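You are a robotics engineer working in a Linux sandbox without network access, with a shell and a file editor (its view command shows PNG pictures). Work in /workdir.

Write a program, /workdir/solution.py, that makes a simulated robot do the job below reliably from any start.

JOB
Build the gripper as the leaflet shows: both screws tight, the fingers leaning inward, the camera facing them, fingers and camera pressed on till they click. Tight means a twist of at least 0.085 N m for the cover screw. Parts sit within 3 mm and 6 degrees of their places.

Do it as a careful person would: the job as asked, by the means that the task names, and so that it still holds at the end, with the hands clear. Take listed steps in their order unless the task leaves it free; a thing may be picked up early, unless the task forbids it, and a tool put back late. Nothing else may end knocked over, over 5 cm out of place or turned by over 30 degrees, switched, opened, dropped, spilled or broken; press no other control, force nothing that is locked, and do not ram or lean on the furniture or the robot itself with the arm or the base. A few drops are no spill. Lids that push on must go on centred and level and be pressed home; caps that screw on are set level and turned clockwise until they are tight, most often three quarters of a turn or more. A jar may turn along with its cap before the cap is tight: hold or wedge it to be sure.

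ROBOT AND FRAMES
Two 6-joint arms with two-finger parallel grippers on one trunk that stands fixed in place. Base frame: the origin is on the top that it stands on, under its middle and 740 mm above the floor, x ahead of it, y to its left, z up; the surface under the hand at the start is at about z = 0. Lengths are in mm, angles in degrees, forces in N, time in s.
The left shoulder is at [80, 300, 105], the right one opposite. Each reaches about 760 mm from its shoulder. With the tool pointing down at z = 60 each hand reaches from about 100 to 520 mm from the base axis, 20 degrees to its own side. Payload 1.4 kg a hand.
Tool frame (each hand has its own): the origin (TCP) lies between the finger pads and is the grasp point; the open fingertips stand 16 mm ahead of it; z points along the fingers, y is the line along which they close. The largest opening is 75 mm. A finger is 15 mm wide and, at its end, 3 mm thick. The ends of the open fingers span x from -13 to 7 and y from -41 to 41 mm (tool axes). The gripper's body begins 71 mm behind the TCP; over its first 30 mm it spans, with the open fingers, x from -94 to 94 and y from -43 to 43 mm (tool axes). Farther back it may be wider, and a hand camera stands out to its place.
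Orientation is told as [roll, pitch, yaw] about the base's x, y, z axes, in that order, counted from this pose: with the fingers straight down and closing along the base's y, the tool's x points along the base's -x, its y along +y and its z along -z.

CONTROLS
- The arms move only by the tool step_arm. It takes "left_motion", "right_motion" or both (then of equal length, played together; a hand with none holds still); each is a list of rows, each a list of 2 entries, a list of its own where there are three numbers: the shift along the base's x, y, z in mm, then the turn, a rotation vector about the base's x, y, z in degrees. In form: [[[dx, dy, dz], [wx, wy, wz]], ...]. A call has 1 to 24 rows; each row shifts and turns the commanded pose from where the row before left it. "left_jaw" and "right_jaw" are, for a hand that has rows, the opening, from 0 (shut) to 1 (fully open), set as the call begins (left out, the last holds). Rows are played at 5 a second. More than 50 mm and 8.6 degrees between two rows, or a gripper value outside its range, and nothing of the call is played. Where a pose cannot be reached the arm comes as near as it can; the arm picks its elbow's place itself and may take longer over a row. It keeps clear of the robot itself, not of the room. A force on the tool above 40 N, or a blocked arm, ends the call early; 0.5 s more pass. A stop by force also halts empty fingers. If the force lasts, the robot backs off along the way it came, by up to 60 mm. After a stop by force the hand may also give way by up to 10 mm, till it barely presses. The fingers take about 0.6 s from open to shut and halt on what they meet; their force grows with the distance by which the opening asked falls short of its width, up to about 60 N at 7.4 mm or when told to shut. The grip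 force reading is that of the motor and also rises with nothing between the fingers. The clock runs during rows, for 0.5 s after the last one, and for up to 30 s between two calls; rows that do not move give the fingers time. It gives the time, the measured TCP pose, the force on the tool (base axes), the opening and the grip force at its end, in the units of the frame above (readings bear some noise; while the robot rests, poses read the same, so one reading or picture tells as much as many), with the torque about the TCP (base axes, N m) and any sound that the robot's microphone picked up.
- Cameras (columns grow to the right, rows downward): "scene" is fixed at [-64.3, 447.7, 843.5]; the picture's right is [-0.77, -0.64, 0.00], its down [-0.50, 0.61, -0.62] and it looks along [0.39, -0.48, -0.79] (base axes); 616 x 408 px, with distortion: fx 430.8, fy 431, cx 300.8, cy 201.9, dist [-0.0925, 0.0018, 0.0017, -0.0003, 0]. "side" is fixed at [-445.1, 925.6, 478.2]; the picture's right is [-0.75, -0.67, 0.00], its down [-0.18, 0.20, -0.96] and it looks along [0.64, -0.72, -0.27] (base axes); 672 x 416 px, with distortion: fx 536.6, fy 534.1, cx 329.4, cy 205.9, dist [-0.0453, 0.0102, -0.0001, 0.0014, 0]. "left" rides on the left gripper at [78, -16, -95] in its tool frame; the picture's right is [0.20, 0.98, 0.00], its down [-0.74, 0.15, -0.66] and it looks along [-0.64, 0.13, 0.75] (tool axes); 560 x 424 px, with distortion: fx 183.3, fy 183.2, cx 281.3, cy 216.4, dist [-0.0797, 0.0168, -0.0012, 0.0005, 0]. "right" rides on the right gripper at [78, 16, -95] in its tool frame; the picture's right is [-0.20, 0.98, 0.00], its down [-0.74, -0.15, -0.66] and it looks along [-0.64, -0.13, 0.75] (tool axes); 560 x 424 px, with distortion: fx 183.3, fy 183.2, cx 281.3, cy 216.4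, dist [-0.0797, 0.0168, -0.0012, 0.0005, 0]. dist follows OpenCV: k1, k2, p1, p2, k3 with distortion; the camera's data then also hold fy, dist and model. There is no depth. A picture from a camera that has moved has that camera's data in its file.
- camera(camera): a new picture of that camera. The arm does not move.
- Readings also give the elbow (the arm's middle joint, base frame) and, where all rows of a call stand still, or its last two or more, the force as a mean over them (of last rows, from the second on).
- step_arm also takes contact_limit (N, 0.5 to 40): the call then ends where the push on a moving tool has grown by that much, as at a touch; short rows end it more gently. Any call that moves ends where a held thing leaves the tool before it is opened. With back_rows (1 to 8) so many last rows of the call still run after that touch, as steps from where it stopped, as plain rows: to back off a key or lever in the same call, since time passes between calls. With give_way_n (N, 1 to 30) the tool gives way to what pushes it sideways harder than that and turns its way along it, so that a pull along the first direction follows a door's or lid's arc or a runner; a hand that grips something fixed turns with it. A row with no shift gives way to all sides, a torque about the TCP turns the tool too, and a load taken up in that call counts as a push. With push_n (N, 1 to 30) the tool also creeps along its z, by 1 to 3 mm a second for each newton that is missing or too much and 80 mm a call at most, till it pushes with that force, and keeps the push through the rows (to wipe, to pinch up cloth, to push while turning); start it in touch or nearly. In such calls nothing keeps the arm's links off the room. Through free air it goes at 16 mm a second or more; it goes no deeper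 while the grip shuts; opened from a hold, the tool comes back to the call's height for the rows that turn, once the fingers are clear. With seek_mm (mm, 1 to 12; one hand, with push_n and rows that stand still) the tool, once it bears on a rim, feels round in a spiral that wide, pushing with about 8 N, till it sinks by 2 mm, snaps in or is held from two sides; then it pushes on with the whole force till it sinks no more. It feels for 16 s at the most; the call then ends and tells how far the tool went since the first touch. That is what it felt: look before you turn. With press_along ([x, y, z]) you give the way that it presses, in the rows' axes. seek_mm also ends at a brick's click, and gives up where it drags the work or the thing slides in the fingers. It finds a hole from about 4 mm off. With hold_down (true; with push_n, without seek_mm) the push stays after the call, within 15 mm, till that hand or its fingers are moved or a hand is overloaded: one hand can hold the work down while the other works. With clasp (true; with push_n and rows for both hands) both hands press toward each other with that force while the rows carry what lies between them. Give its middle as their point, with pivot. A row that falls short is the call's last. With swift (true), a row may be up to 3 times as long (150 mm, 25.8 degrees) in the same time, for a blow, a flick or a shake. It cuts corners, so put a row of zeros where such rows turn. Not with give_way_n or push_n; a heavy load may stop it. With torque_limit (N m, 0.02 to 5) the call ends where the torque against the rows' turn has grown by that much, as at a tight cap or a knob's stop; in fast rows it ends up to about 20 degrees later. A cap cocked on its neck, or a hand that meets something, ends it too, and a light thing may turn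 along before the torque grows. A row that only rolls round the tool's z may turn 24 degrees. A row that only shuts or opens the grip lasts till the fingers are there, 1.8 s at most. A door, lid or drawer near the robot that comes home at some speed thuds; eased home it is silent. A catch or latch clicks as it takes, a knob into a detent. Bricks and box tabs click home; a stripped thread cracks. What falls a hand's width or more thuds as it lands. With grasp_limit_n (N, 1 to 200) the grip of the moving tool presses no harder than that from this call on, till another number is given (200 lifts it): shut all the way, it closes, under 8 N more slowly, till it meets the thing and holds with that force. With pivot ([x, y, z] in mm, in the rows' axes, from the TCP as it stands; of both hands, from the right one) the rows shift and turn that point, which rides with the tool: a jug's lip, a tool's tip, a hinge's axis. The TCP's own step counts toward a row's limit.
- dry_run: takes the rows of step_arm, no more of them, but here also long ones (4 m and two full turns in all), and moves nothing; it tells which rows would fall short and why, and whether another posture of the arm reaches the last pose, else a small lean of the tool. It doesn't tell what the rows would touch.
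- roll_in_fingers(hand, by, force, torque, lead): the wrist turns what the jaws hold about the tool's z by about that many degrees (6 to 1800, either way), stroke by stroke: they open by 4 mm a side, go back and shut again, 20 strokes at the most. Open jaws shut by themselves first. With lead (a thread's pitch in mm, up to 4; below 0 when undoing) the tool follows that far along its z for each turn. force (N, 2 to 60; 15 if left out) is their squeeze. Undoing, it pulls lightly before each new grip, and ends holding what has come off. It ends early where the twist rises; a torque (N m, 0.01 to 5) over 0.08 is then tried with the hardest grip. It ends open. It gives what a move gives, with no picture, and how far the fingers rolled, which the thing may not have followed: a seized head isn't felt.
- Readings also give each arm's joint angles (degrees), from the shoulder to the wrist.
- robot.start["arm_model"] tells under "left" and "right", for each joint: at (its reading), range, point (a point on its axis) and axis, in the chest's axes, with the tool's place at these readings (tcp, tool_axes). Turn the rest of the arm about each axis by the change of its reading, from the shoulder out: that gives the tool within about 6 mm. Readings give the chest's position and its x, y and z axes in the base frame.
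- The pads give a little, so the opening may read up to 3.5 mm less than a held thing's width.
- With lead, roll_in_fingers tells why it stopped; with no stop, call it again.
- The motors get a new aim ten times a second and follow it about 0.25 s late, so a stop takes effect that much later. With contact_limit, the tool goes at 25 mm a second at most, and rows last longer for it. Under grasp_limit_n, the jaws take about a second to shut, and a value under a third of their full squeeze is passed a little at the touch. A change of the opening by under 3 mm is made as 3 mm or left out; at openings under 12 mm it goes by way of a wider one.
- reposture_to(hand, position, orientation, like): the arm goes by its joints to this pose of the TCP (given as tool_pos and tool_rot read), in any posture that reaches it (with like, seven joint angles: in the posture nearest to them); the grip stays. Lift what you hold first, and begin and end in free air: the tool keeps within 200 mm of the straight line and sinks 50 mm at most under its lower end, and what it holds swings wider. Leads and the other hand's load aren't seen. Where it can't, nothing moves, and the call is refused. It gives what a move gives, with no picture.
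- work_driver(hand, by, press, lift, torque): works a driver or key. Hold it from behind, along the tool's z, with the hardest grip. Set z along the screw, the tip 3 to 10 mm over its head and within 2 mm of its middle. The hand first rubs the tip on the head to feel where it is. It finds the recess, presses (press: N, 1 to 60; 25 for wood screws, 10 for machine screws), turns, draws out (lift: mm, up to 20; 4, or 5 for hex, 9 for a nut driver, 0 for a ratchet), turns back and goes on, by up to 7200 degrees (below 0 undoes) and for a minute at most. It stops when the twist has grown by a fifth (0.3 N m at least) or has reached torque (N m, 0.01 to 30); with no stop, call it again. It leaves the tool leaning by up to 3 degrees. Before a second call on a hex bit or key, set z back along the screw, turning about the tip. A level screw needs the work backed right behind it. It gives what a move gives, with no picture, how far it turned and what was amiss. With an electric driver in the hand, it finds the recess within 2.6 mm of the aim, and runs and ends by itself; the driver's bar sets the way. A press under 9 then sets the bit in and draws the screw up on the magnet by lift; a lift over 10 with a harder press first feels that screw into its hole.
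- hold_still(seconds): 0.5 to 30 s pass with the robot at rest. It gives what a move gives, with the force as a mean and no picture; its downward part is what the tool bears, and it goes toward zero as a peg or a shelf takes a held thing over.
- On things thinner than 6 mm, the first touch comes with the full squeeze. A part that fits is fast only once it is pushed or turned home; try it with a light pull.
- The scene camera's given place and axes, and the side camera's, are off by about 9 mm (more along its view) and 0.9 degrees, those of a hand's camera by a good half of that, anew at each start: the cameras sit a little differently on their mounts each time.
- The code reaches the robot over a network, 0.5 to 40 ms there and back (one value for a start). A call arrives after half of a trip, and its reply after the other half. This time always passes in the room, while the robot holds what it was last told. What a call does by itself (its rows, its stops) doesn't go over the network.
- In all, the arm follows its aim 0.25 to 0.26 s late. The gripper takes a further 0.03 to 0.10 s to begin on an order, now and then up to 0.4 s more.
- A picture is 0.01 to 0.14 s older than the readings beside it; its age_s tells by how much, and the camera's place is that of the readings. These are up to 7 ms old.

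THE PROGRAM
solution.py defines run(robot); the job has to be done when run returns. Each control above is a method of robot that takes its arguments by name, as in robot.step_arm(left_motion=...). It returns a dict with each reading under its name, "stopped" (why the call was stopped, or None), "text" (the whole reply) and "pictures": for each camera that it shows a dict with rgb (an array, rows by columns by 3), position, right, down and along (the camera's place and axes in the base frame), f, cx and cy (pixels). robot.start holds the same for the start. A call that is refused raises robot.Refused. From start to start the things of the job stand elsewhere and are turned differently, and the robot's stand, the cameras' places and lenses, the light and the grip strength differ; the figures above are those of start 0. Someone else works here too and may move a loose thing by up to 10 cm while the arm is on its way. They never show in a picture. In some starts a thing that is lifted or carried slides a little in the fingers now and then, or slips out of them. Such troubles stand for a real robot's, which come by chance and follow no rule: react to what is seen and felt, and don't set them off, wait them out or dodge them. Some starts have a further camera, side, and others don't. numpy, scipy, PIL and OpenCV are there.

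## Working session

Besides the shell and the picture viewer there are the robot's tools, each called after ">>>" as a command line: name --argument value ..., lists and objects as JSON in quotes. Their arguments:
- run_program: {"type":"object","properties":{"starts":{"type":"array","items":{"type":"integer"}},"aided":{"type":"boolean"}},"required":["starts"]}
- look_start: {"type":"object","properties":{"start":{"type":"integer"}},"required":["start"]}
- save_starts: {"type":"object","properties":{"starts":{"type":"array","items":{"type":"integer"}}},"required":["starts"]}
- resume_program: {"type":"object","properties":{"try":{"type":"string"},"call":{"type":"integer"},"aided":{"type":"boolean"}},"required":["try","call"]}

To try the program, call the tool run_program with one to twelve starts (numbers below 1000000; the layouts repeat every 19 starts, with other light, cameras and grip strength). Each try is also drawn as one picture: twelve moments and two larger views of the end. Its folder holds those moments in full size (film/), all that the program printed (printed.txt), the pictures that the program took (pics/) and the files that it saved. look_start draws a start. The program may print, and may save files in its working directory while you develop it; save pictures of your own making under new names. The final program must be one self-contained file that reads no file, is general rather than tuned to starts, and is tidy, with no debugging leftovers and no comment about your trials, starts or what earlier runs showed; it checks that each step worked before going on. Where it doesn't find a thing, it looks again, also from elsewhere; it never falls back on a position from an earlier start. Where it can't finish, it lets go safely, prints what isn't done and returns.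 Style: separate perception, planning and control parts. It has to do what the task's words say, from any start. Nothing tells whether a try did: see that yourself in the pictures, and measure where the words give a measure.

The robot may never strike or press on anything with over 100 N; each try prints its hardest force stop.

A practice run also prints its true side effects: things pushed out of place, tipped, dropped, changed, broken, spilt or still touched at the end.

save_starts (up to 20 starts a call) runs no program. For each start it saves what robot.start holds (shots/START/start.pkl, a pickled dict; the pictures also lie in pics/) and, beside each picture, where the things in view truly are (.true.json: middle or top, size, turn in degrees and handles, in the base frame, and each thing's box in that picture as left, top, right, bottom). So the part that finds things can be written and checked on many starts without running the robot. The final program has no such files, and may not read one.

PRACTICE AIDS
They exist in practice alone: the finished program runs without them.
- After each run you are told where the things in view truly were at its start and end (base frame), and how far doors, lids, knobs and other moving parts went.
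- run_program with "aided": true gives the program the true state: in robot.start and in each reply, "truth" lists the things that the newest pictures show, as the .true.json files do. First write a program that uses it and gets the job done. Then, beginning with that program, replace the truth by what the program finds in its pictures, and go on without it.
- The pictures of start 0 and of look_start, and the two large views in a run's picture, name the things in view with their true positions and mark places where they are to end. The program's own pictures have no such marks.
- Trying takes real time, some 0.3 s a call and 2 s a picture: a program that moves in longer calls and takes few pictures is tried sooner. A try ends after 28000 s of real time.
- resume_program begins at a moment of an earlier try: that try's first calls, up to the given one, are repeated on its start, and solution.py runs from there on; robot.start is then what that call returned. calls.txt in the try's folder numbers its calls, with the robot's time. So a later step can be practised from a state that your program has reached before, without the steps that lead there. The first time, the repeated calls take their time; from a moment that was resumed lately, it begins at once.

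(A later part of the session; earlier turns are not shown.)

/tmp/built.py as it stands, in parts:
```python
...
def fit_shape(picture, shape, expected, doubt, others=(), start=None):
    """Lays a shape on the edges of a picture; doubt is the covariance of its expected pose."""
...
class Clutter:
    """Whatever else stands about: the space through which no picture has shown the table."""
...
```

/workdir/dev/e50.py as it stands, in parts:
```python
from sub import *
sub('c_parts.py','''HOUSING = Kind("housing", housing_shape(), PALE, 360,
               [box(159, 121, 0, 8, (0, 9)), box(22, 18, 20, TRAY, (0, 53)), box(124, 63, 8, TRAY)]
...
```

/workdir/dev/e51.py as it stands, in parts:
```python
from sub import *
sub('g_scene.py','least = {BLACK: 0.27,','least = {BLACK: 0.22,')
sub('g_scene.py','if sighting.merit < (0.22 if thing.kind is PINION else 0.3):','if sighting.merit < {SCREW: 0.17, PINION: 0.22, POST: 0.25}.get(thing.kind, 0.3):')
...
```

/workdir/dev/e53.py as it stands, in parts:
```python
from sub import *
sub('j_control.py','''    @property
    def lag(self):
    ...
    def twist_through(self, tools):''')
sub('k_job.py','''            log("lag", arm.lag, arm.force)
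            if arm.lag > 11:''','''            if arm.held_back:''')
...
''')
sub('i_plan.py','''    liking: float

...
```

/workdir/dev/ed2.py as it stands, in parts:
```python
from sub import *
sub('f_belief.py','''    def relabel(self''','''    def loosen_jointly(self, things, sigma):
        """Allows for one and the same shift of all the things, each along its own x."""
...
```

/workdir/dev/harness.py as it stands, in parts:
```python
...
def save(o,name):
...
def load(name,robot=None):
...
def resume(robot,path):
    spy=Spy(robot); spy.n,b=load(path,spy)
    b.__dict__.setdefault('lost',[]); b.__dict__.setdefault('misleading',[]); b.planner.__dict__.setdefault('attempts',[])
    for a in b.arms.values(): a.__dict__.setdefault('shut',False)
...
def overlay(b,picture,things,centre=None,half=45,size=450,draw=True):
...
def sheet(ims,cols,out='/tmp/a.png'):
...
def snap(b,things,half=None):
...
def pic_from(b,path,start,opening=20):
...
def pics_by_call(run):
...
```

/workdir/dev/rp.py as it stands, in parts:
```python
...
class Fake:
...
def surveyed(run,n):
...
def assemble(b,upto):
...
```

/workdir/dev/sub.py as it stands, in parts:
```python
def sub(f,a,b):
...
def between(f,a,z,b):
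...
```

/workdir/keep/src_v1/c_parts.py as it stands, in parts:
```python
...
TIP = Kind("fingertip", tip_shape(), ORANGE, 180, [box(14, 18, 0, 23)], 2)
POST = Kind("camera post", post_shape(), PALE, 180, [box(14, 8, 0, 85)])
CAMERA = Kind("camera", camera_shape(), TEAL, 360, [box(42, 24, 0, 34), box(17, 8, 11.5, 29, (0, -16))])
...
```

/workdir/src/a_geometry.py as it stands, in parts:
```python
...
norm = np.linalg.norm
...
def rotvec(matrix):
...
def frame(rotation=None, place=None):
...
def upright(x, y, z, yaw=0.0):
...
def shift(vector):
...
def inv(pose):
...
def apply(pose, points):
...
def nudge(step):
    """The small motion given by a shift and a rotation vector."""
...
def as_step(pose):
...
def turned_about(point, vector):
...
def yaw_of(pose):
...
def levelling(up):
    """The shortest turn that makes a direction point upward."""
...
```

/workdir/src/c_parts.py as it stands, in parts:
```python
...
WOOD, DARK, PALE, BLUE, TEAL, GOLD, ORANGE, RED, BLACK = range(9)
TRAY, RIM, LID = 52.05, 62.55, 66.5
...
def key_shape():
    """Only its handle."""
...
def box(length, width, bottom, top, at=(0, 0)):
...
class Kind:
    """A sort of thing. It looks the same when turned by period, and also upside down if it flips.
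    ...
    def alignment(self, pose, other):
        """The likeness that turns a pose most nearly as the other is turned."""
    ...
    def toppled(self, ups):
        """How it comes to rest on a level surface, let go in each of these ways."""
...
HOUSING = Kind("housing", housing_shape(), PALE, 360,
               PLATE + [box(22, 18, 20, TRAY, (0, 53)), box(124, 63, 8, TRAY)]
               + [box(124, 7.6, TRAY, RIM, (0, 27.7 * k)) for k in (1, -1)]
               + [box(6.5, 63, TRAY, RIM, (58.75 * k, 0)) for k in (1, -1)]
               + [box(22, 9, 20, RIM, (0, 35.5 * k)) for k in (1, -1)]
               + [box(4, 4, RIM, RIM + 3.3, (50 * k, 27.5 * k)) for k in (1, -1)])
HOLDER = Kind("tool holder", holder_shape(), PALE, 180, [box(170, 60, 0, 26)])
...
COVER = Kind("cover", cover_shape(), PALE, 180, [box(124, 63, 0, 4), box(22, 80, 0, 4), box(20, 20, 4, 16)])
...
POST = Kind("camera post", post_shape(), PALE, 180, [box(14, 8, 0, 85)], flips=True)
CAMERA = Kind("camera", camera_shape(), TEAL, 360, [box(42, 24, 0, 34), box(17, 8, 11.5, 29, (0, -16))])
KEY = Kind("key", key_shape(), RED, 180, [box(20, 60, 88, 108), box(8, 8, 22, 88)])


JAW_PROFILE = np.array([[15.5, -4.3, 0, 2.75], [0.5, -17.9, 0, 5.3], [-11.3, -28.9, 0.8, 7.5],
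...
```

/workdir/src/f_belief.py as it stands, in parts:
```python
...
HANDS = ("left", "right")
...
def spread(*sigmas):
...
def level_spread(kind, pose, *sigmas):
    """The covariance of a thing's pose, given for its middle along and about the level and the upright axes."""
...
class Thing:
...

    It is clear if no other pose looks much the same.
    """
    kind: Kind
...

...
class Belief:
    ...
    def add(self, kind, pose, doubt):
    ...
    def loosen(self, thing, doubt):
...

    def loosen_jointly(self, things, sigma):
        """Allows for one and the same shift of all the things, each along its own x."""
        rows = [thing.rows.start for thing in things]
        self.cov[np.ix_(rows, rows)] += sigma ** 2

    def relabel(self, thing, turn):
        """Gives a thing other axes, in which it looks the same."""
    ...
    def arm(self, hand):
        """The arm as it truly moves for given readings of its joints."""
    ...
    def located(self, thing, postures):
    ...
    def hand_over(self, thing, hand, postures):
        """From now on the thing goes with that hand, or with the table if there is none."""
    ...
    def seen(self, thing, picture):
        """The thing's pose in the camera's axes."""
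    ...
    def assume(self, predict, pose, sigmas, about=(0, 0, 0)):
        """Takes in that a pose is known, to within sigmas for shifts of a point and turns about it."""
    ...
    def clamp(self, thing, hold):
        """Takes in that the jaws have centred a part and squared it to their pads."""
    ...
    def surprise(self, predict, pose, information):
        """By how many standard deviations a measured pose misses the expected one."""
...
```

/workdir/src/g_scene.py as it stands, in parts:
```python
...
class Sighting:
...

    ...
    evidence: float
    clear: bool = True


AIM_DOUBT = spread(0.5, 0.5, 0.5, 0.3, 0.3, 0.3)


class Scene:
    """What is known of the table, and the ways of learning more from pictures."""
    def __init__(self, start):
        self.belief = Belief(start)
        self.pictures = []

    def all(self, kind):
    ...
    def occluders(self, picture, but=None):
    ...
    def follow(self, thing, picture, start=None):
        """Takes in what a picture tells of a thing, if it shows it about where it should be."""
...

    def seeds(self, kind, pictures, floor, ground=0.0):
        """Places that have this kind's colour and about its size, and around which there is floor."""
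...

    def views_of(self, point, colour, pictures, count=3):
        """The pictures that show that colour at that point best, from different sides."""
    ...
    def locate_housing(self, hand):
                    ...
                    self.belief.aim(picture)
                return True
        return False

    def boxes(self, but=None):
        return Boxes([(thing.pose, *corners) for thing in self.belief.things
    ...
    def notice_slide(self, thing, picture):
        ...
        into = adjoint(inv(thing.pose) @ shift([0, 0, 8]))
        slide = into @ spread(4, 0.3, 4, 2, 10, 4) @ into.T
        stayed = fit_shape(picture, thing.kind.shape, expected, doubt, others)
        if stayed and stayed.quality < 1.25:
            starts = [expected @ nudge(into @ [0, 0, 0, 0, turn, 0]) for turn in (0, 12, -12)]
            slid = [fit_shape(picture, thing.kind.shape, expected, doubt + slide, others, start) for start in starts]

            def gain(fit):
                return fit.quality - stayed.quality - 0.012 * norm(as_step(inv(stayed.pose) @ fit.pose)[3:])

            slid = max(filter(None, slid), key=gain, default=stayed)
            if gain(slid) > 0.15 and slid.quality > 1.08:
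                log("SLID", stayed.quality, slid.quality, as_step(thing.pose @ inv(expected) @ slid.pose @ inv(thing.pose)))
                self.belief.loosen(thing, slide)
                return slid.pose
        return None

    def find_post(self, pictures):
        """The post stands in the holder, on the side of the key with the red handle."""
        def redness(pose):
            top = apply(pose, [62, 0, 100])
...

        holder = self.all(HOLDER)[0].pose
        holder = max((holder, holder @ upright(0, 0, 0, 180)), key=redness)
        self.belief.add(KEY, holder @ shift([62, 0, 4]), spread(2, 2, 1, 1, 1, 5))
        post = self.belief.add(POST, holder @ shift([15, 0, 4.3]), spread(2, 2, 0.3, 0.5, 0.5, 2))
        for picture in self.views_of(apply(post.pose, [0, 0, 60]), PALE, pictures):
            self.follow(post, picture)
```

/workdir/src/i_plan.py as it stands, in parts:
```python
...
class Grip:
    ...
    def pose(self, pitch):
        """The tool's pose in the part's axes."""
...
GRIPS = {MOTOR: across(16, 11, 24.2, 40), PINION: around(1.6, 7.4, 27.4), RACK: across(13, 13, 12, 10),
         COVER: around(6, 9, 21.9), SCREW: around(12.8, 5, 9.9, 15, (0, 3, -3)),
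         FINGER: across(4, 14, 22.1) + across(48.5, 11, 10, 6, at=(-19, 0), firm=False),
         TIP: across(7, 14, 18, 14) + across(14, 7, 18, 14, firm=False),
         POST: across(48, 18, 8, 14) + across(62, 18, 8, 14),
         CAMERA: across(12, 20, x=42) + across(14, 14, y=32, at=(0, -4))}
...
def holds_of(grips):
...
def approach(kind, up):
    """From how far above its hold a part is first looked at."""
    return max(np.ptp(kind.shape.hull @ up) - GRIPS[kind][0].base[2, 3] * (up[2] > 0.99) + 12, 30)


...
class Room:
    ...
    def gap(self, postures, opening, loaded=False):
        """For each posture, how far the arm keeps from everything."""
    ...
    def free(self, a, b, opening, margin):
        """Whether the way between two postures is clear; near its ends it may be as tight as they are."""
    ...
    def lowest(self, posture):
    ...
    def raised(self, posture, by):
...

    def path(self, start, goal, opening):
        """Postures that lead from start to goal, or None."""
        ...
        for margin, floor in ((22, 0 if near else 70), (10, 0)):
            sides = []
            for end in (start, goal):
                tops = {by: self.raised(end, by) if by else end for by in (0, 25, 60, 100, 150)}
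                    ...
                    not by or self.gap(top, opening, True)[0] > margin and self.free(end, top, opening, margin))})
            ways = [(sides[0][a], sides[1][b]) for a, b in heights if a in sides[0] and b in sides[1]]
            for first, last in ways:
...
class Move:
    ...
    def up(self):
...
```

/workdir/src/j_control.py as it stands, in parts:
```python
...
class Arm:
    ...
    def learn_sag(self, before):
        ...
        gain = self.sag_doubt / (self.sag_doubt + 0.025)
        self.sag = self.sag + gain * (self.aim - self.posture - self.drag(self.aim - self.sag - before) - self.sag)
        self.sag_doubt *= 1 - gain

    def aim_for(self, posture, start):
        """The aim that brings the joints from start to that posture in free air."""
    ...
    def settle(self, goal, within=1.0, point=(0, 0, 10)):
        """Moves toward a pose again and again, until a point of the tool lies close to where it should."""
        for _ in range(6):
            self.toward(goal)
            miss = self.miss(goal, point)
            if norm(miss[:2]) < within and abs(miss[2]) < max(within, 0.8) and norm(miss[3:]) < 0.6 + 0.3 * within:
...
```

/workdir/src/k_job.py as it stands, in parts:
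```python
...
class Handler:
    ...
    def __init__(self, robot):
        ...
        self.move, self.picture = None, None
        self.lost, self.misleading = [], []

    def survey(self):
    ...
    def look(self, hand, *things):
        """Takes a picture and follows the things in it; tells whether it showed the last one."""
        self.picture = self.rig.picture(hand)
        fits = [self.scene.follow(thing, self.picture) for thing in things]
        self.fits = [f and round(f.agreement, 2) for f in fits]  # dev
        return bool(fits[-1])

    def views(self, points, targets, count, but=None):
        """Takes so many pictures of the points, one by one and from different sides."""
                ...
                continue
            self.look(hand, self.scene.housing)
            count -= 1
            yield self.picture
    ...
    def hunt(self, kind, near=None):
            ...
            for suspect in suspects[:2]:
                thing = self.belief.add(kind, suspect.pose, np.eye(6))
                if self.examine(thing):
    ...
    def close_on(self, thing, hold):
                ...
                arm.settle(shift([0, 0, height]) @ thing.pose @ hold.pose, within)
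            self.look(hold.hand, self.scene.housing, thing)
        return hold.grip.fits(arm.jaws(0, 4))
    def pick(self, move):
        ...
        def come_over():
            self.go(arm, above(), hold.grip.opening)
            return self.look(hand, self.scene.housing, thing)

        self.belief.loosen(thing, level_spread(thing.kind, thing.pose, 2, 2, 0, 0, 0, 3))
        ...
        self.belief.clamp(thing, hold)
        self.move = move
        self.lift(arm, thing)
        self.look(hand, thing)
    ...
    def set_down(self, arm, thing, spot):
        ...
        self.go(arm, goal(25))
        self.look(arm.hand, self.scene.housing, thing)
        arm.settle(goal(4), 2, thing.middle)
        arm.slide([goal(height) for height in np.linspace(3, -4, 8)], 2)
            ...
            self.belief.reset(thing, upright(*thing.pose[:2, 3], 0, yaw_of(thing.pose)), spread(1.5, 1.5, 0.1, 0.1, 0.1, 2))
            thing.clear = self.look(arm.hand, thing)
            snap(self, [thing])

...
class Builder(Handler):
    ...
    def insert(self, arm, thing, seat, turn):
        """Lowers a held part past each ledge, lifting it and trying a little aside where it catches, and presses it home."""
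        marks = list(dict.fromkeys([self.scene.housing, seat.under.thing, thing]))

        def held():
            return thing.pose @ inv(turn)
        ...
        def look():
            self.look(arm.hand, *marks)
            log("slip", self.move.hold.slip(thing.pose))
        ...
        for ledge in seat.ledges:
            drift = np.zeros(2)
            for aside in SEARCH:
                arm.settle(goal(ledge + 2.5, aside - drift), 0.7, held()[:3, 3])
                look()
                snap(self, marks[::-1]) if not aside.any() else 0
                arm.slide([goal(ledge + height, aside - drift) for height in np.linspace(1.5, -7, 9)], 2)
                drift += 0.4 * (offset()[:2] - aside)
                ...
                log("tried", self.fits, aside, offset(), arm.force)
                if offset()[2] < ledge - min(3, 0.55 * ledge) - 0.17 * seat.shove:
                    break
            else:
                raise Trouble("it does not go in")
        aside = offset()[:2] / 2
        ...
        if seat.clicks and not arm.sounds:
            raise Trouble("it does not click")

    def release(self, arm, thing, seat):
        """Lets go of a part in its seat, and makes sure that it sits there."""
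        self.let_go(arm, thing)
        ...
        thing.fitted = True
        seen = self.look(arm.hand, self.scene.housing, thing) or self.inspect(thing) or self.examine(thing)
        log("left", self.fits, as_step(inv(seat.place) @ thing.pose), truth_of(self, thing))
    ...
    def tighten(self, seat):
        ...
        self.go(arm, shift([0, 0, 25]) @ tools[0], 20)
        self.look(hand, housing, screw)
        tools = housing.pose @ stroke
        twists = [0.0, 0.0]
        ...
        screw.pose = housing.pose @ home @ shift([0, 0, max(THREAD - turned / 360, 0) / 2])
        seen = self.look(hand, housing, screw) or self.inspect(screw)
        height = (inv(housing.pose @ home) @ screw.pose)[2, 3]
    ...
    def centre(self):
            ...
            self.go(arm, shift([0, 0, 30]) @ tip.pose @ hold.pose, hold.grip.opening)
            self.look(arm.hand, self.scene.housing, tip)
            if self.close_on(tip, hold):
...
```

```bash
cd /workdir; cat > dev/e60.py <<'E'
from sub import *
# paths end with a descent
between('i_plan.py','''            sides = []
            for end in (start, goal):''','''            ways = [''','''            sides = [self.ways_out(end, opening, margin, floor, near) for end in (start, goal)]
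''')
sub('i_plan.py','''    def path(self, start, goal, opening):''','''    def ways_out(self, end, opening, margin, floor, near):
        """By their heights over an end of a path, the postures through which it may lead; a tight end is left upward."""
        tops = {by: self.raised(end, by) for by in (25, 60, 100, 150)}
        tops = {by: top for by, top in tops.items()
                if self.gap(top, opening, True)[0] > margin and self.free(end, top, opening, margin)}
        if near or self.gap(end, opening, True)[0] > 22 or not (tops or floor):
            tops[0] = end
        return {by: top for by, top in tops.items() if self.lowest(top) > floor}

    def path(self, start, goal, opening):''')
sub('i_plan.py','''(up[2] > 0.99) + 12, 30)''','''(up[2] > 0.99) + 15, 30)''')
# settle
sub('j_control.py','''        for _ in range(6):
            self.toward(goal)
''','''        sag = self.sag
        for _ in range(6):
            self.toward(goal)
''')
sub('j_control.py','''                return True
        return False

    def strain''','''                return
        if miss[2] < -1.5:
            self.sag = sag

    def strain''')
sub('j_control.py','''        """Moves toward a pose again and again, until a point of the tool lies close to where it should."""''','''        """Moves toward a pose again and again, until a point of the tool lies close to where it should.

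        If the tool stays above it, something bears it, and the joints have not been hanging free.
        """''')
# slides in the fingers
between('g_scene.py','''        slide = into @ spread(4, 0.3, 4, 2, 10, 4) @ into.T''','''    def find_post''','''        stayed = fit_shape(picture, thing.kind.shape, expected, doubt, others)
        if not stayed or stayed.quality > 1.25:
            return None
        most, slid = 0.15, None
        for twist, handicap, starts in (0.5, 0, SLIDES), (3, 0.1, SLIDES[:3]):
            slide = into @ spread(4, 0.3, 4, twist, 10, twist) @ into.T
            for start in starts:
                fit = fit_shape(picture, thing.kind.shape, expected, doubt + slide, others, expected @ nudge(into @ start))
                if fit and fit.quality > 1.08:
                    gain = fit.quality - stayed.quality - handicap - 0.012 * norm(as_step(inv(stayed.pose) @ fit.pose)[3:])
                    if gain > most:
                        most, slid = gain, (fit.pose, slide)
        if slid:
            log("SLID", stayed.quality, most, as_step(thing.pose @ inv(expected) @ slid[0] @ inv(thing.pose)))
            self.belief.loosen(thing, slid[1])
        return slid and slid[0]

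''')
sub('g_scene.py','''AIM_DOUBT = spread(0.5, 0.5, 0.5, 0.3, 0.3, 0.3)
''','''AIM_DOUBT = spread(0.5, 0.5, 0.5, 0.3, 0.3, 0.3)
SLIDES = np.array([[x, 0, z, 0, turn, 0] for x, z, turn in (
    (0, 0, 0), (0, 0, 12), (0, 0, -12), (0, 0, 6), (0, 0, -6), (6, 0, 0), (-6, 0, 0), (0, 6, 0), (0, -6, 0))], float)
''')
# bearings
sub('g_scene.py','''    def seeds(self, kind,''','''    def take_bearings(self, picture):
        """Learns where the hand is from the housing, or else from the cover on it."""
        return any(self.follow(mark, picture) for mark in [self.housing] + [c for c in self.all(COVER) if c.fitted])

    def seeds(self, kind,''')
sub('k_job.py','''        """Takes a picture and follows the things in it; tells whether it showed the last one."""
        self.picture = self.rig.picture(hand)
        fits = [self.scene.follow(thing, self.picture) for thing in things]
        self.fits = [f and round(f.agreement, 2) for f in fits]  # dev
        return bool(fits[-1])
''','''        """Takes a picture and follows the things in it; tells whether it showed the last one."""
        self.picture = self.rig.picture(hand)
        fits = [self.scene.take_bearings(self.picture)]
        fits += [self.scene.follow(thing, self.picture) for thing in things if thing.kind is not HOUSING]
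        self.fits = fits[:1] + [f and round(f.agreement, 2) for f in fits[1:]]  # dev
        return bool(fits[-1])
''')
sub('k_job.py','''            self.look(hand, self.scene.housing)
''','''            self.look(hand)
''')
sub('k_job.py','''self.look(hold.hand, self.scene.housing, thing)''','''self.look(hold.hand, *thing.company, thing)''')
sub('k_job.py','''            return self.look(hand, self.scene.housing, thing)
''','''            for axis in (0, 1) * bool(thing.company):
                self.belief.loosen_jointly([*thing.company, thing], 4, axis)
            return self.look(hand, *thing.company, thing)
''')
sub('k_job.py','''        self.move = move
        self.lift''','''        self.move, thing.company = move, ()
        self.lift''')
sub('k_job.py','''        self.look(arm.hand, self.scene.housing, thing)
        arm.settle(goal(4)''','''        self.look(arm.hand, thing)
        arm.settle(goal(4)''')
sub('k_job.py','''        marks = list(dict.fromkeys([self.scene.housing, seat.under.thing, thing]))

''','')
sub('k_job.py','''self.look(arm.hand, *marks)''','''self.look(arm.hand, seat.under.thing, thing)''')
sub('k_job.py','''snap(self, marks[::-1]) if''','''snap(self, [thing, seat.under.thing]) if''')
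sub('k_job.py','''seen = self.look(arm.hand, self.scene.housing, thing) or''','''seen = self.look(arm.hand, thing) or''')
sub('k_job.py','''        self.look(hand, housing, screw)
''','''        self.look(hand, screw)
''')
sub('k_job.py','''self.look(hand, housing, screw) or''','''self.look(hand, screw) or''')
sub('k_job.py','''self.look(arm.hand, self.scene.housing, tip)''','''self.look(arm.hand, tip)''')
sub('f_belief.py','''    def loosen_jointly(self, things, sigma):
        """Allows for one and the same shift of all the things, each along its own x."""
        rows = [thing.rows.start for thing in things]''','''    def loosen_jointly(self, things, sigma, axis=0):
        """Allows for one and the same shift of all the things, each along that axis of its own."""
        rows = [thing.rows.start + axis for thing in things]''')
sub('f_belief.py','''    It is clear if no other pose looks much the same.
    """''','''    It is clear if no other pose looks much the same. Its company is what would shift along with it.
    """''')
sub('f_belief.py','''    clear: bool = True

    @property
    def points''','''    clear: bool = True
    company: tuple = ()

    @property
    def points''')
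between('g_scene.py','''        holder = self.all(HOLDER)[0].pose
''','''        for picture in self.views_of(apply(post.pose''','''        holder = self.all(HOLDER)[0]
        self.belief.relabel(holder, max(HOLDER.likenesses, key=lambda turn: redness(holder.pose @ turn)))
        key, post = (self.belief.add(kind, holder.pose @ shift(place), spread(9, 9, 9, 9, 9, 9))
                     for kind, place in SOCKETS.items())
        for thing, play in (key, [1, 1, 1, 1, 1, 5]), (post, [0.7, 0.7, 0.3, 0.5, 0.5, 1.5]):
            self.belief.assume(partial(self.belief.relative, thing, holder, None), shift(SOCKETS[thing.kind]), play)
        post.company = holder, key
''')
sub('c_parts.py','''KEY = Kind("key", key_shape(), RED, 180, [box(20, 60, 88, 108), box(8, 8, 22, 88)])
''','''KEY = Kind("key", key_shape(), RED, 180, [box(20, 60, 88, 108), box(8, 8, 22, 88)])
SOCKETS = {KEY: [62, 0, 4], POST: [15, 0, 4.3]}
''')
# insertion
sub('k_job.py','''            drift = np.zeros(2)
            for aside in SEARCH:
                arm.settle(goal(ledge + 2.5, aside - drift), 0.7, held()[:3, 3])''','''            drift, caught = np.zeros(2), ledge
            for aside in SEARCH:
                arm.settle(goal(caught + 2.5, aside - drift), 0.7, held()[:3, 3])''')
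sub('k_job.py','''arm.slide([goal(ledge + height, aside - drift) for height in np.linspace(1.5, -7, 9)], 2)''','''arm.slide([goal(height, aside - drift) for height in np.linspace(caught + 1.5, ledge - 7, 9)], 2)''')
sub('k_job.py','''0.17 * seat.shove:
                    break
''','''0.17 * seat.shove:
                    break
                caught = np.clip(offset()[2] - 1, ledge, ledge + 6)
''')
sub('k_job.py','''            raise Trouble("it does not click")
''','''            raise Trouble("it does not click")
        if not seat.clicks and offset()[2] > max((seat.ledges[-1] + seat.drop) / 2, 4):
            raise Trouble("it does not go home")
''')
E
cd dev && python e60.py; cd ..; grep -n "settle(" src/*.py; grep -n "flips\|likenesses\|alignment" src/*.py
```

```text
src/j_control.py:165:    def settle(self, goal, within=1.0, point=(0, 0, 10)):
src/k_job.py:215:                arm.settle(shift([0, 0, height]) @ thing.pose @ hold.pose, within)
src/k_job.py:278:        arm.settle(goal(4), 2, thing.middle)
src/k_job.py:412:                arm.settle(goal(caught + 2.5, aside - drift), 0.7, held()[:3, 3])
src/k_job.py:477:            arm.settle(tools[0], 1.2)
src/c_parts.py:115:    """A sort of thing. It looks the same when turned by period, and also upside down if it flips.
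src/c_parts.py:125:    flips: bool = False
src/c_parts.py:128:    def likenesses(self):
src/c_parts.py:131:        return np.vstack([turns, turns @ turned_about(self.shape.middle, [180, 0, 0])]) if self.flips else turns
src/c_parts.py:133:    def alignment(self, pose, other):
src/c_parts.py:135:        return self.likenesses[((pose @ self.likenesses) * other)[:, :3, :3].sum((1, 2)).argmax()]
src/c_parts.py:139:        return norm(rotvec((inv(other) @ pose @ self.alignment(pose, other))[:3, :3]))
src/c_parts.py:143:        return angle_between(np.expand_dims(ups, -2), self.likenesses[:, :3, :3] @ up).min(-1)
src/c_parts.py:183:PINION = Kind("pinion", pinion_shape(), GOLD, 90, [box(28, 14, 0, 9), box(14, 28, 0, 9), box(23, 23, 0, 9)], flips=True)
src/c_parts.py:192:POST = Kind("camera post", post_shape(), PALE, 180, [box(14, 8, 0, 85)], flips=True)
src/g_scene.py:328:        pose = sighting.pose @ thing.kind.alignment(sighting.pose, np.eye(4))
src/g_scene.py:365:        self.belief.relabel(holder, max(HOLDER.likenesses, key=lambda turn: redness(holder.pose @ turn)))
src/k_job.py:48:        off = as_step(inv(self.place) @ thing.pose @ self.kind.alignment(thing.pose, self.place))
src/k_job.py:363:        turns = seat.kind.likenesses
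src/k_job.py:442:        self.belief.relabel(thing, seat.kind.alignment(thing.pose, seat.place))
src/k_job.py:462:        self.belief.relabel(thing, seat.kind.alignment(thing.pose, seat.place))
```

```bash
cd /workdir; cat > dev/e61.py <<'E'
from sub import *
sub('c_parts.py','''[box(14, 8, 0, 85)], flips=True)''','''[box(14, 8, 0, 85)])''')
sub('c_parts.py','''SOCKETS = {KEY: [62, 0, 4], POST: [15, 0, 4.3]}
''','''SOCKETS = {KEY: [62, 0, 4], POST: [15, 0, 4.3]}
END_OVER_END = turned_about(POST.shape.middle, [180, 0, 0])


def footed(kind, pose, place):
    """The post's ends look alike: its foot is taken to be the one nearer to the place where the foot last was."""
    if kind is not POST or place is None:
        return pose
    return min(pose, pose @ END_OVER_END, key=lambda way: norm(way[:3, 3] - place))
''')
sub('g_scene.py','''        pose = sighting.pose @ thing.kind.alignment(sighting.pose, np.eye(4))
''','''        pose = footed(thing.kind, sighting.pose @ thing.kind.alignment(sighting.pose, np.eye(4)), thing.pose[:3, 3])
''')
sub('k_job.py','''self.belief.add(kind, suspect.pose, np.eye(6))''','''self.belief.add(kind, footed(kind, suspect.pose, near), np.eye(6))''')
sub('k_job.py','''        self.lost, self.misleading = [], []
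''','''        self.lost, self.misleading, self.strayed = [], [], set()
''')
sub('k_job.py','''        pictures = []
        cleared =''','''        self.strayed.add(kind)
        pictures = []
        cleared =''')
sub('k_job.py','''        turns = seat.kind.likenesses
        for _ in range(5):
''','''        if not seat.under.thing:
            self.fit(seat.under)
        turns = seat.kind.likenesses
        for _ in range(5):
''')
sub('k_job.py','''            raise Trouble("it does not click")
''','''            self.doubt_ends(seat.under)
            raise Trouble("it does not click")
''')
sub('k_job.py','''    def release(self, arm, thing, seat):''','''    def doubt_ends(self, seat):
        """Only one end of the post takes the camera: a post that has fallen over is now taken to stand on its head."""
        if seat.kind is POST and POST in self.strayed:
            self.belief.relabel(seat.thing, END_OVER_END)
            seat.thing.fitted, seat.thing = False, None

    def release(self, arm, thing, seat):''')
E
cd dev && python e61.py; cd ..; sed -i "s/b.__dict__.setdefault('lost',\[\]);/b.__dict__.setdefault('lost',[]); b.__dict__.setdefault('strayed',set());/" dev/harness.py; cat dev/env.py; cat dev/t54.py; python dev/t56.py 2>&1 | cut -c1-220
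```

```text
import glob as _g
for _f in sorted(_g.glob('/workdir/src/*.py'))+['/workdir/dev/harness.py']: exec(compile(open(_f).read(),_f,'exec'))
TRUE_NAME={'motor':'gripper motor','pinion':'drive pinion','toothed slide':'toothed slide','finger':'gripper finger','fingertip':'fingertip','screw':'cover screw','camera':'wrist camera','cover':'slotted cover','camera post':'camera post','tool holder':'tool holder','key':'t-handle hex key'}
def true_pose(kind,t):
    return upright(*t['centre'][:2],t['foot_top_z'][0],t['yaw'])@shift(-kind.shape.middle*[1,1,0])
def all_truth(D):
    T={}
    for L in [D['start'].get('truth')]+[e.get('truth') for e in D['log']]:
        for t in L or []: T[(t['name'],tuple(t['centre']))]=t
    return list(T.values())
exec(open('t53.py').read().split('for k in (641')[0])
ims=[]
for k in (641,643):
  P=pic_from(b,F[k],start,6.8)
  e,sl=B.seen(t,P); doubt=sl@B.cov@sl.T; others=S.occluders(P,t); f0=fit_shape(P,POST.shape,e,doubt,others); log('stay',f0.agreement,f0.score)
  into=adjoint(inv(t.pose)@shift([0,0,8]))
  for sig in ((4,.3,4,2,10,4),(4,.3,4,.5,10,.5)):
    slide=into@spread(*sig)@into.T
    for turn in (0,12,-12,6,-6):
        f=fit_shape(P,POST.shape,e,doubt+slide,others,e@nudge(into@[0,0,0,0,turn,0]))
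        m=shift([0,0,-8])@t.pose@inv(e)@f.pose@inv(t.pose)@shift([0,0,8])
        log(k,turn,f.agreement,f.score,as_step(m),'part',as_step(inv(e)@f.pose))
housing left ((0.94,0.85),(0.94,0.77),(0.95,0.74))
left 10 True
housing right ((0.92,0.71),(0.88,0.62),(0.94,0.69))
right 20 True
735 ((0.89,0.79),None) [482.78 -230.21 46.76] -88.91 [-0.10 0.06] [2.54 2.64 0.31 0.45 0.44 3.24]
738 (None,(0.91,0.64)) [484.72 -229.91 46.81] -92.16 [-0.12 0.10] [1.71 1.95 0.31 0.43 0.35 1.00]
741 (None,(0.82,0.60)) [484.06 -230.06 46.89] -93.92 [-0.05 0.12] [1.64 1.91 0.30 0.42 0.27 0.74]
747 (None,(0.87,0.65)) [483.78 -230.24 46.90] -94.80 [-0.07 0.20] [1.61 1.88 0.30 0.41 0.22 0.61]
G(90,w14,lip0) 62.00 [0.10 -1.90 0.20 -0.35 -0.04 -2.32]
[-0.07 -1.89 0.20 -0.35 0.01 -0.00] [0.32 1.25 0.46 0.65 0.20 0.20]
751 ((0.73,0.64)) [-0.12 -1.85 0.23 -0.49 0.02 -0.07] foot [301.45 48.54 -18.26] [-0.62 -0.17] [0.21 0.88 0.40 0.51 0.16 0.20]
SLID 1.17 0.15 [-2.11 -0.27 1.42 0.66 1.06 0.75]
753 (None,(0.84,0.72)) [0.37 0.95 1.17 1.64 -0.30 -0.58] foot [4.91 -5.31 13.05] [0.90 -0.49] [0.29 1.59 0.83 0.90 0.26 0.47]
760 (None,(0.85,0.56)) [0.39 1.17 1.06 1.64 -0.30 -0.66] foot [-0.50 -0.11 3.83] [0.91 0.17] [0.24 1.02 0.51 0.79 0.21 0.46]
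766 (None,(0.84,0.60)) [0.41 1.26 1.00 1.61 -0.32 -0.80] foot [1.02 -1.06 4.26] [0.78 -0.10] [0.21 0.87 0.43 0.75 0.19 0.45]
769 (None,(0.71,0.60)) [0.41 1.25 0.99 1.60 -0.32 -0.92] foot [1.87 -0.52 2.99] [0.76 -0.45] [0.20 0.80 0.39 0.73 0.18 0.44]
772 (None,(0.72,0.64)) [0.43 1.30 0.92 1.26 -0.25 -1.09] foot [2.10 -0.34 3.62] [0.53 0.09] [0.19 0.76 0.37 0.66 0.17 0.41]
777 (None,(0.74,0.63)) [0.44 1.32 0.88 1.12 -0.22 -1.12] foot [1.23 -0.60 4.08] [0.59 0.08] [0.18 0.73 0.35 0.62 0.16 0.39]
783 (None,(0.89,0.73)) [0.44 1.29 0.90 1.14 -0.21 -1.44] foot [2.80 -1.44 3.09] [0.51 -0.11] [0.18 0.70 0.33 0.58 0.15 0.37]
791 (None,(0.84,0.68)) [0.45 1.29 0.88 1.07 -0.19 -1.66] foot [2.85 -0.24 2.56] [0.34 -0.00] [0.17 0.68 0.32 0.56 0.14 0.34]
799 (None,(0.89,0.70)) [0.46 1.27 0.88 1.05 -0.19 -1.86] foot [1.83 -1.84 1.37] [0.48 -0.03] [0.17 0.66 0.31 0.53 0.14 0.33]
807 (None,(0.66,0.74)) [0.46 1.27 0.85 0.92 -0.17 -1.85] foot [2.20 -0.87 1.14] [0.35 0.04] [0.17 0.65 0.30 0.52 0.13 0.32]
815 (None,(0.85,0.58)) [0.47 1.27 0.83 0.86 -0.17 -1.88] foot [0.18 -0.85 5.73] [0.30 0.11] [0.16 0.62 0.29 0.51 0.13 0.31]
823 (None,(0.87,0.73)) [0.47 1.23 0.84 0.89 -0.18 -2.01] foot [3.28 -2.87 3.29] [0.26 -0.26] [0.16 0.60 0.28 0.50 0.13 0.30]
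827 (None,(0.67,0.57)) [0.46 1.20 0.85 0.92 -0.19 -2.03] foot [1.33 1.03 2.93] [0.57 0.11] [0.16 0.59 0.27 0.49 0.12 0.29]
835 (None,(0.88,0.70)) [0.46 1.15 0.85 0.89 -0.18 -2.16] foot [0.49 1.87 1.64] [4.37 -0.27] [0.16 0.58 0.27 0.47 0.12 0.28]
843 (None,(0.90,0.73)) [0.46 1.10 0.86 0.87 -0.19 -2.27] foot [3.13 2.81 4.61] [4.52 -0.05] [0.16 0.57 0.26 0.46 0.12 0.27]
848 (None,(0.91,0.72)) [0.46 1.04 0.86 0.83 -0.18 -2.38] foot [0.45 5.16 3.59] [4.59 -0.02] [0.15 0.56 0.26 0.45 0.12 0.26]
870 (None,(0.92,0.73)) [0.46 1.00 0.86 0.79 -0.18 -2.49] foot [0.12 2.88 3.77] [4.41 -0.07] [0.15 0.55 0.25 0.44 0.11 0.25]
877 ((0.75,0.71),(0.89,0.63)) [0.42 0.69 0.92 0.77 -0.18 -2.48] foot [65.87 -198.02 -22.39] [0.08 4.54] [0.15 0.50 0.25 0.37 0.11 0.24]
```

```bash
cd /workdir; cat > dev/t63.py <<'E'
from rp import *
start=pickle.load(open('/workdir/shots/205/start.pkl','rb')); b=Builder(Fake(start)); F=pics_by_call('045_start205')
b.scene,b.seats=load('/tmp/s205.pkl'); b.belief=b.rig.belief=b.scene.belief
S=b.scene; B=b.belief; t=S.all(POST)[0]; H=S.housing; C=S.all(COVER)[0]
B.assume(partial(B.relative,C,H,None),shift([0,0,RIM]),[.3,.3,.3,.2,.2,.2])
ims=[]
def tilt(P): return rotvec(P[:3,:3]@upright(0,0,0,yaw_of(P))[:3,:3].T)[:2]
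def raw(x,P):
    e,sl=B.seen(x,P); f=fit_shape(P,x.kind.shape,e,sl@B.cov@sl.T,S.occluders(P,x)); return f and (f.agreement,f.score,f.bare,B.surprise(partial(B.seen,x,P),f.pose,f.information))
def see(k,op,*things):
    P=pic_from(b,F[k],start,op); r=[raw(H,P),raw(C,P)]; m=S.take_bearings(P); fs=[S.follow(x,P) for x in things]; return P,r+[m]+[f and (f.agreement,f.score) for f in fs]
B.loosen(t,level_spread(POST,t.pose,2,2,0,0,0,3))
for a in (0,1): B.loosen_jointly([*t.company,t],4,a)
for k,op in ((735,28),(738,28),(741,28),(747,28)):
    P,fs=see(k,op,*t.company,t); log(k,fs[2:],t.middle,yaw_of(t.pose),tilt(t.pose),np.sqrt(np.diag(B.cov[t.rows,t.rows]))); ims.append(overlay(b,P,[t,*t.company],half=90,size=420))
B.hand_over(t,'right',P.postures)
holds=[h for h in holds_of(GRIPS[POST]) if h.hand=='right']; hold=min(holds,key=lambda h:norm(as_step(h.pose@t.pose))); log(hold.grip,hold.grip.base[2,3],as_step(hold.pose@t.pose))
B.clamp(t,hold); log(as_step(hold.pose@t.pose),np.sqrt(np.diag(B.cov[t.rows,t.rows])))
for k in (751,753,760,766,769,772,777,783,827):
    P,fs=see(k,13,t); R=inv(H.pose@shift([0,53,52]))@B.located(t,P.postures)[0]
    log(k,fs,as_step(hold.pose@t.pose),'foot',R[:3,3],tilt(R)); 
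    if k in (751,753,766,827): ims.append(overlay(b,P,[t,H,C],half=90,size=420))
sheet(ims[-8:],4)
E
python dev/t63.py 2>&1 | cut -c1-220
```

```text
735 (True,(0.91,0.83),(0.71,0.55),None) [482.30 -231.15 46.76] -88.91 [-0.10 0.07] [2.77 2.57 0.31 0.45 0.44 3.24]
738 (False,(0.99,1.03),(0.59,0.69),(0.92,0.66)) [483.43 -230.86 46.76] -91.93 [-0.11 -0.03] [1.29 1.55 0.30 0.43 0.35 1.00]
741 (False,(0.98,0.95),None,(0.68,0.62)) [483.38 -231.16 46.74] -91.38 [-0.04 -0.04] [1.20 1.52 0.28 0.42 0.27 0.84]
747 (False,(0.95,0.98),None,(0.74,0.64)) [483.48 -231.39 46.74] -90.82 [-0.06 0.04] [1.16 1.50 0.26 0.41 0.23 0.72]
G(90,w14,lip0) 62.00 [0.60 0.56 0.47 0.12 -0.03 1.63]
[-0.01 0.54 0.47 0.12 0.00 0.00] [0.32 1.04 0.38 0.64 0.20 0.20]
751 (None,None,False,(0.72,0.77)) [0.19 0.78 0.56 0.39 -0.09 0.00] foot [303.21 48.85 -18.19] [0.02 -0.34]
753 ((1.00,0.93,0.03,2.19),(0.88,0.78,0.52,2.37),True,(0.80,0.73)) [0.24 0.87 0.63 0.50 -0.12 -0.06] foot [4.11 -6.12 12.47] [-0.35 -0.37]
760 ((0.28,0.16,0.03,0.34),(0.28,0.29,0.47,0.60),True,(0.87,0.63)) [0.23 0.73 0.69 0.47 -0.11 -0.07] foot [-2.66 -2.70 3.18] [-0.37 0.33]
766 ((0.99,0.94,0.04,0.98),(0.95,0.79,0.50,1.02),True,(0.84,0.64)) [0.23 0.69 0.70 0.43 -0.11 -0.09] foot [-1.03 -3.61 3.69] [-0.52 0.09]
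769 ((1.00,0.98,0.03,0.77),(0.93,0.79,0.50,1.63),True,(0.75,0.64)) [0.23 0.63 0.72 0.39 -0.11 -0.10] foot [0.01 -3.08 2.40] [-0.56 -0.27]
772 ((0.79,0.90,0.03,1.67),(0.39,0.42,0.50,1.40),True,(0.80,0.64)) [0.23 0.58 0.74 0.36 -0.11 -0.12] foot [-0.20 -3.71 2.61] [-0.52 0.17]
777 ((0.91,1.00,0.06,3.58),(0.28,0.31,0.51,1.80),True,(0.69,0.64)) [0.23 0.57 0.75 0.33 -0.10 -0.13] foot [0.49 -2.58 3.08] [-0.36 0.12]
783 ((1.00,0.99,0.03,1.53),(0.94,0.80,0.48,2.33),True,(0.85,0.73)) [0.23 0.56 0.75 0.40 -0.12 -0.17] foot [1.83 -3.43 2.25] [-0.37 -0.07]
827 ((0.35,0.56,0.02,0.98),(0.92,0.79,0.49,6.90),True,(0.82,0.65)) [0.23 0.54 0.75 0.37 -0.12 -0.18] foot [-0.51 -1.71 2.16] [-0.11 0.13]
```

View /tmp/a.png

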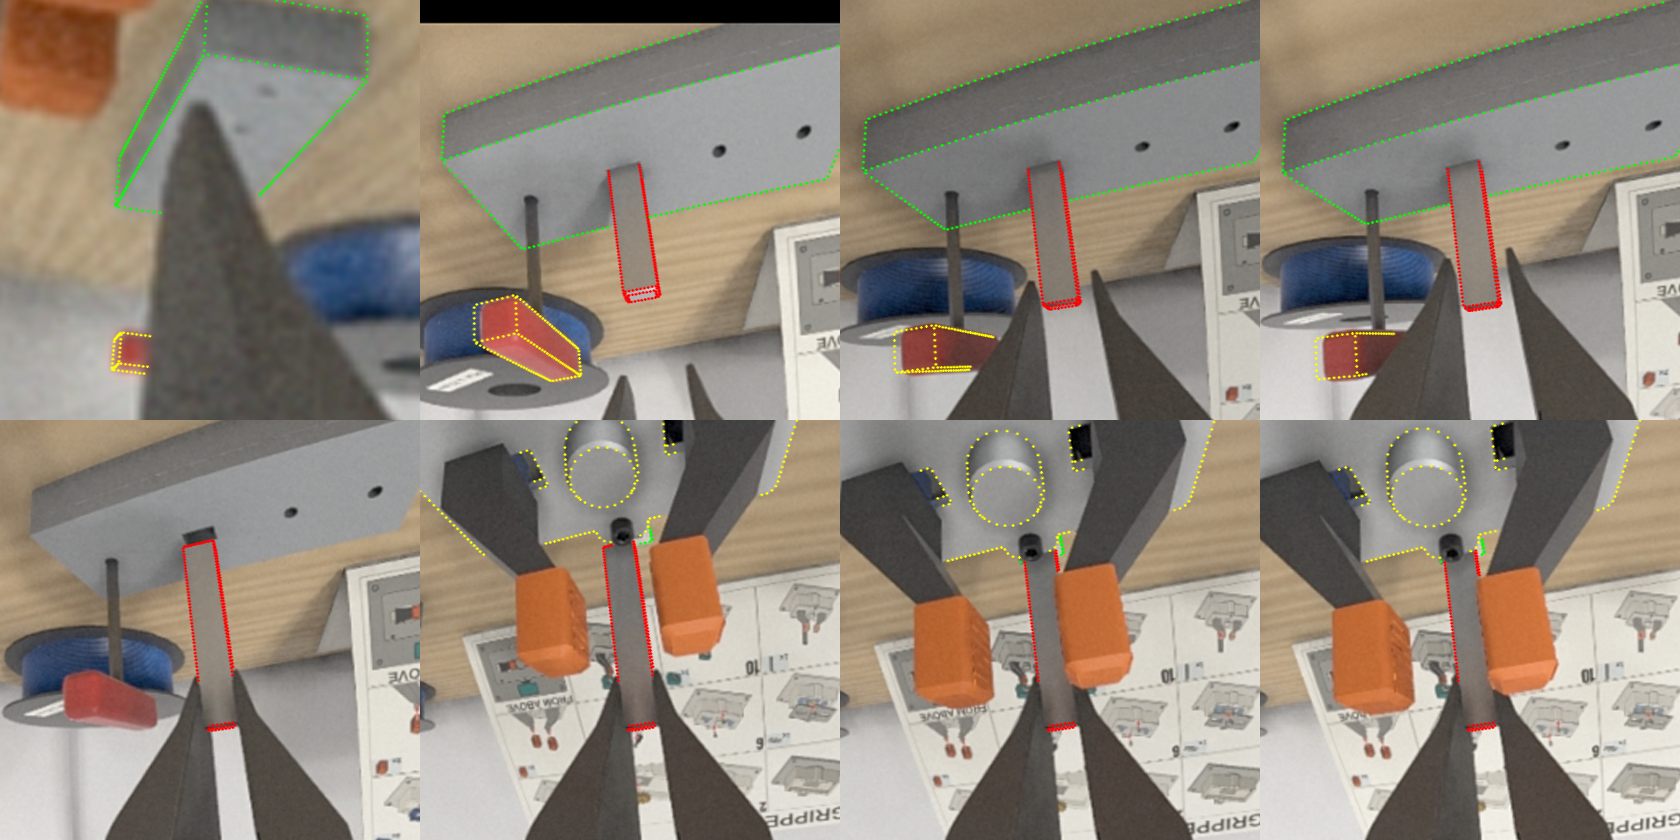

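```bash
cd /workdir; cat > dev/t64.py <<'E'
from rp import *
b,start,F=surveyed('045_start202',202); assemble(b,11); save((b.scene,b.seats),'/tmp/s202.pkl')
S=b.scene; B=b.belief; t=S.all(POST)[0]; H=S.housing; C=S.all(COVER)[0]
B.assume(partial(B.relative,C,H,None),shift([0,0,RIM]),[.3,.3,.3,.2,.2,.2])
ims=[]
def tilt(P): return rotvec(P[:3,:3]@upright(0,0,0,yaw_of(P))[:3,:3].T)[:2]
def see(k,op,*things):
    P=pic_from(b,F[k],start,op); m=S.take_bearings(P); fs=[S.follow(x,P) for x in things]; return P,[m]+[f and (f.agreement,f.score) for f in fs]
B.loosen(t,level_spread(POST,t.pose,2,2,0,0,0,3))
for k,op in ((616,17),(618,20),(620,22),(623,20),(626,17),(630,17),(637,17)):
    if k in (616,626):
        for a in (0,1): B.loosen_jointly([*t.company,t],4,a)
    P,fs=see(k,op,*(t.company if op==17 else ()),t); log(k,fs,t.middle,yaw_of(t.pose),tilt(t.pose),np.sqrt(np.diag(B.cov[t.rows,t.rows]))); ims.append(overlay(b,P,[t,*t.company],half=90,size=420))
B.hand_over(t,'left',P.postures)
holds=[h for h in holds_of(GRIPS[POST]) if h.hand=='left']; hold=min(holds,key=lambda h:norm(as_step(h.pose@t.pose))); log(hold.grip,hold.grip.base[2,3],as_step(hold.pose@t.pose))
B.clamp(t,hold); log(as_step(hold.pose@t.pose),np.sqrt(np.diag(B.cov[t.rows,t.rows])))
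for k in (641,643,650,658,666,674):
    t0=time.time();P,fs=see(k,6.8,t); R=inv(H.pose@shift([0,53,52]))@B.located(t,P.postures)[0]
    log(k,fs,as_step(hold.pose@t.pose),'foot',R[:3,3],tilt(R),time.time()-t0); 
    if k<660: ims.append(overlay(b,P,[t,H,C],half=90,size=420))
sheet(ims[-8:],4)
E
python dev/t64.py 2>&1 | cut -c1-220
cat > dev/t65.py <<'E'
from rp import *
for n in (202,205):
    start=pickle.load(open(f'/workdir/shots/{n}/start.pkl','rb')); b=Builder(Fake(start))
    b.scene,b.seats=load(f'/tmp/s{n}.pkl'); b.belief=b.rig.belief=b.scene.belief; S=b.scene; B=b.belief; t=S.all(POST)[0]; H=S.housing
    pl=Planner(S,dict.fromkeys(HANDS,PARKED)); pl.clutter=Clutter(S); seat=b.seats[11]
    log(POST.rests)
    def plan():
        t0=time.time(); m=pl.choose([t],seat.place@POST.likenesses,32)
        log(m.merit,m.hold and (m.hold.hand,m.hold.grip,m.hold.grip.base[:3,3],m.hold.liking),m.place,m.spot is not None and (m.spot[:2,3],m.spot[2,:3]),time.time()-t0); return m
    plan()
    t.pose=seat.place@END_OVER_END
    for k in range(4):
        m=plan()
        if m.spot is None: break
        up=POST.toppled(m.spot[2:3,:3])[0]; log('ends',up)
        R=levelling(m.spot[:3,:3]@up)@m.spot[:3,:3]; t.pose=frame(R,[*m.spot[:2,3],0]); t.pose[2,3]-=apply(t.pose,POST.shape.hull)[:,2].min()
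E
python dev/t65.py
```

```text
housing left ((0.96,0.82),(0.90,0.74),(0.92,0.73))
left 10 True
housing right ((0.90,0.70),(0.88,0.63))
right 20 True
616 (False,None,None,None) [514.16 -48.34 46.78] -80.65 [-0.14 0.12] [4.61 4.63 0.31 0.42 0.41 3.14]
618 (True,(0.85,0.34)) [515.97 -48.88 46.80] -81.85 [-0.05 0.15] [1.14 1.72 0.31 0.42 0.35 1.36]
620 (False,None) [515.97 -48.88 46.80] -81.85 [-0.05 0.15] [1.14 1.72 0.31 0.42 0.35 1.36]
623 (False,(0.67,0.38)) [515.75 -49.14 46.89] -81.41 [0.04 0.12] [1.11 1.35 0.29 0.39 0.33 1.08]
626 (False,None,None,None) [515.75 -49.14 46.89] -81.41 [0.04 0.12] [4.15 4.22 0.29 0.39 0.33 1.08]
630 (False,(0.83,0.71),None,(0.62,0.63)) [515.62 -50.61 46.98] -78.03 [0.34 0.24] [1.81 1.36 0.27 0.28 0.32 0.70]
637 (False,(0.73,0.63),None,(0.79,0.60)) [515.82 -50.83 47.08] -78.63 [0.32 0.13] [1.56 1.28 0.25 0.23 0.31 0.58]
G(0,w8,lip0) 48.00 [2.45 0.99 0.29 0.30 -0.29 -0.66]
[2.43 -0.03 0.29 -0.00 -0.29 -0.00] [1.27 0.28 0.39 0.20 0.59 0.20]
SLID 1.03 0.25 [-5.16 0.15 4.46 0.06 -0.95 0.04]
641 (False,(0.84,0.57)) [7.60 -0.24 1.32 -0.11 -0.71 -0.04] foot [177.22 83.28 -15.39] [0.03 -0.48] 0.25
643 (True,(0.86,0.80)) [7.88 -0.20 1.10 -0.13 -0.22 0.04] foot [2.96 -1.74 7.08] [-0.09 3.03] 0.08
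650 (True,(0.82,0.79)) [8.12 -0.16 0.94 -0.12 -0.09 0.11] foot [3.72 2.64 0.82] [0.62 4.10] 0.07
658 (True,(0.82,0.77)) [8.29 -0.13 0.85 -0.12 0.00 0.14] foot [5.20 2.28 0.47] [0.68 5.30] 0.07
666 (True,(0.79,0.75)) [8.45 -0.12 0.78 -0.14 0.04 0.16] foot [5.29 0.73 0.25] [0.55 5.85] 0.24
674 (True,(0.86,0.74)) [8.60 -0.11 0.71 -0.14 0.06 0.17] foot [5.30 0.86 -0.23] [0.55 6.21] 0.08
([0.00 0.00 1.00],[0.00 -1.00 0.00],[1.00 -0.00 0.00])
0.59 (left,G(0,w8,lip0),[0.00 0.00 48.00],0.68) 0 False 0.21
0.10 (left,G(-90,w14,lip0),[0.00 -0.00 23.00],0.78) None ([230.06 -40.00],[0.00 0.94 -0.34]) 24.72
ends [0.00 1.00 -0.00]
0.03 (left,G(-90,w14,lip0),[0.00 -2.40 17.00],0.60) None ([208.75 36.81],[-0.00 1.00 0.00]) 10.66
ends [0.00 1.00 -0.00]
0.07 (right,G(-90,w14,lip0),[0.00 -2.40 68.00],0.78) None ([230.00 -0.00],[0.00 0.00 1.00]) 1.55
ends [0.00 0.00 1.00]
0.97 (left,G(0,w8,lip0),[0.00 0.00 48.00],0.97) 0 False 0.45
([0.00 0.00 1.00],[0.00 -1.00 0.00],[1.00 -0.00 0.00])
0.68 (right,G(90,w14,lip0),[0.00 0.00 62.00],0.68) 0 False 0.26
0.08 (right,G(180,w8,lip0),[-0.00 0.00 48.00],0.59) None ([186.25 19.08],[0.98 0.00 -0.17]) 19.40
ends [1.00 -0.00 0.00]
0.58 (left,G(0,w8,lip3),[-5.40 0.00 68.00],0.62) 1 False 0.80
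```

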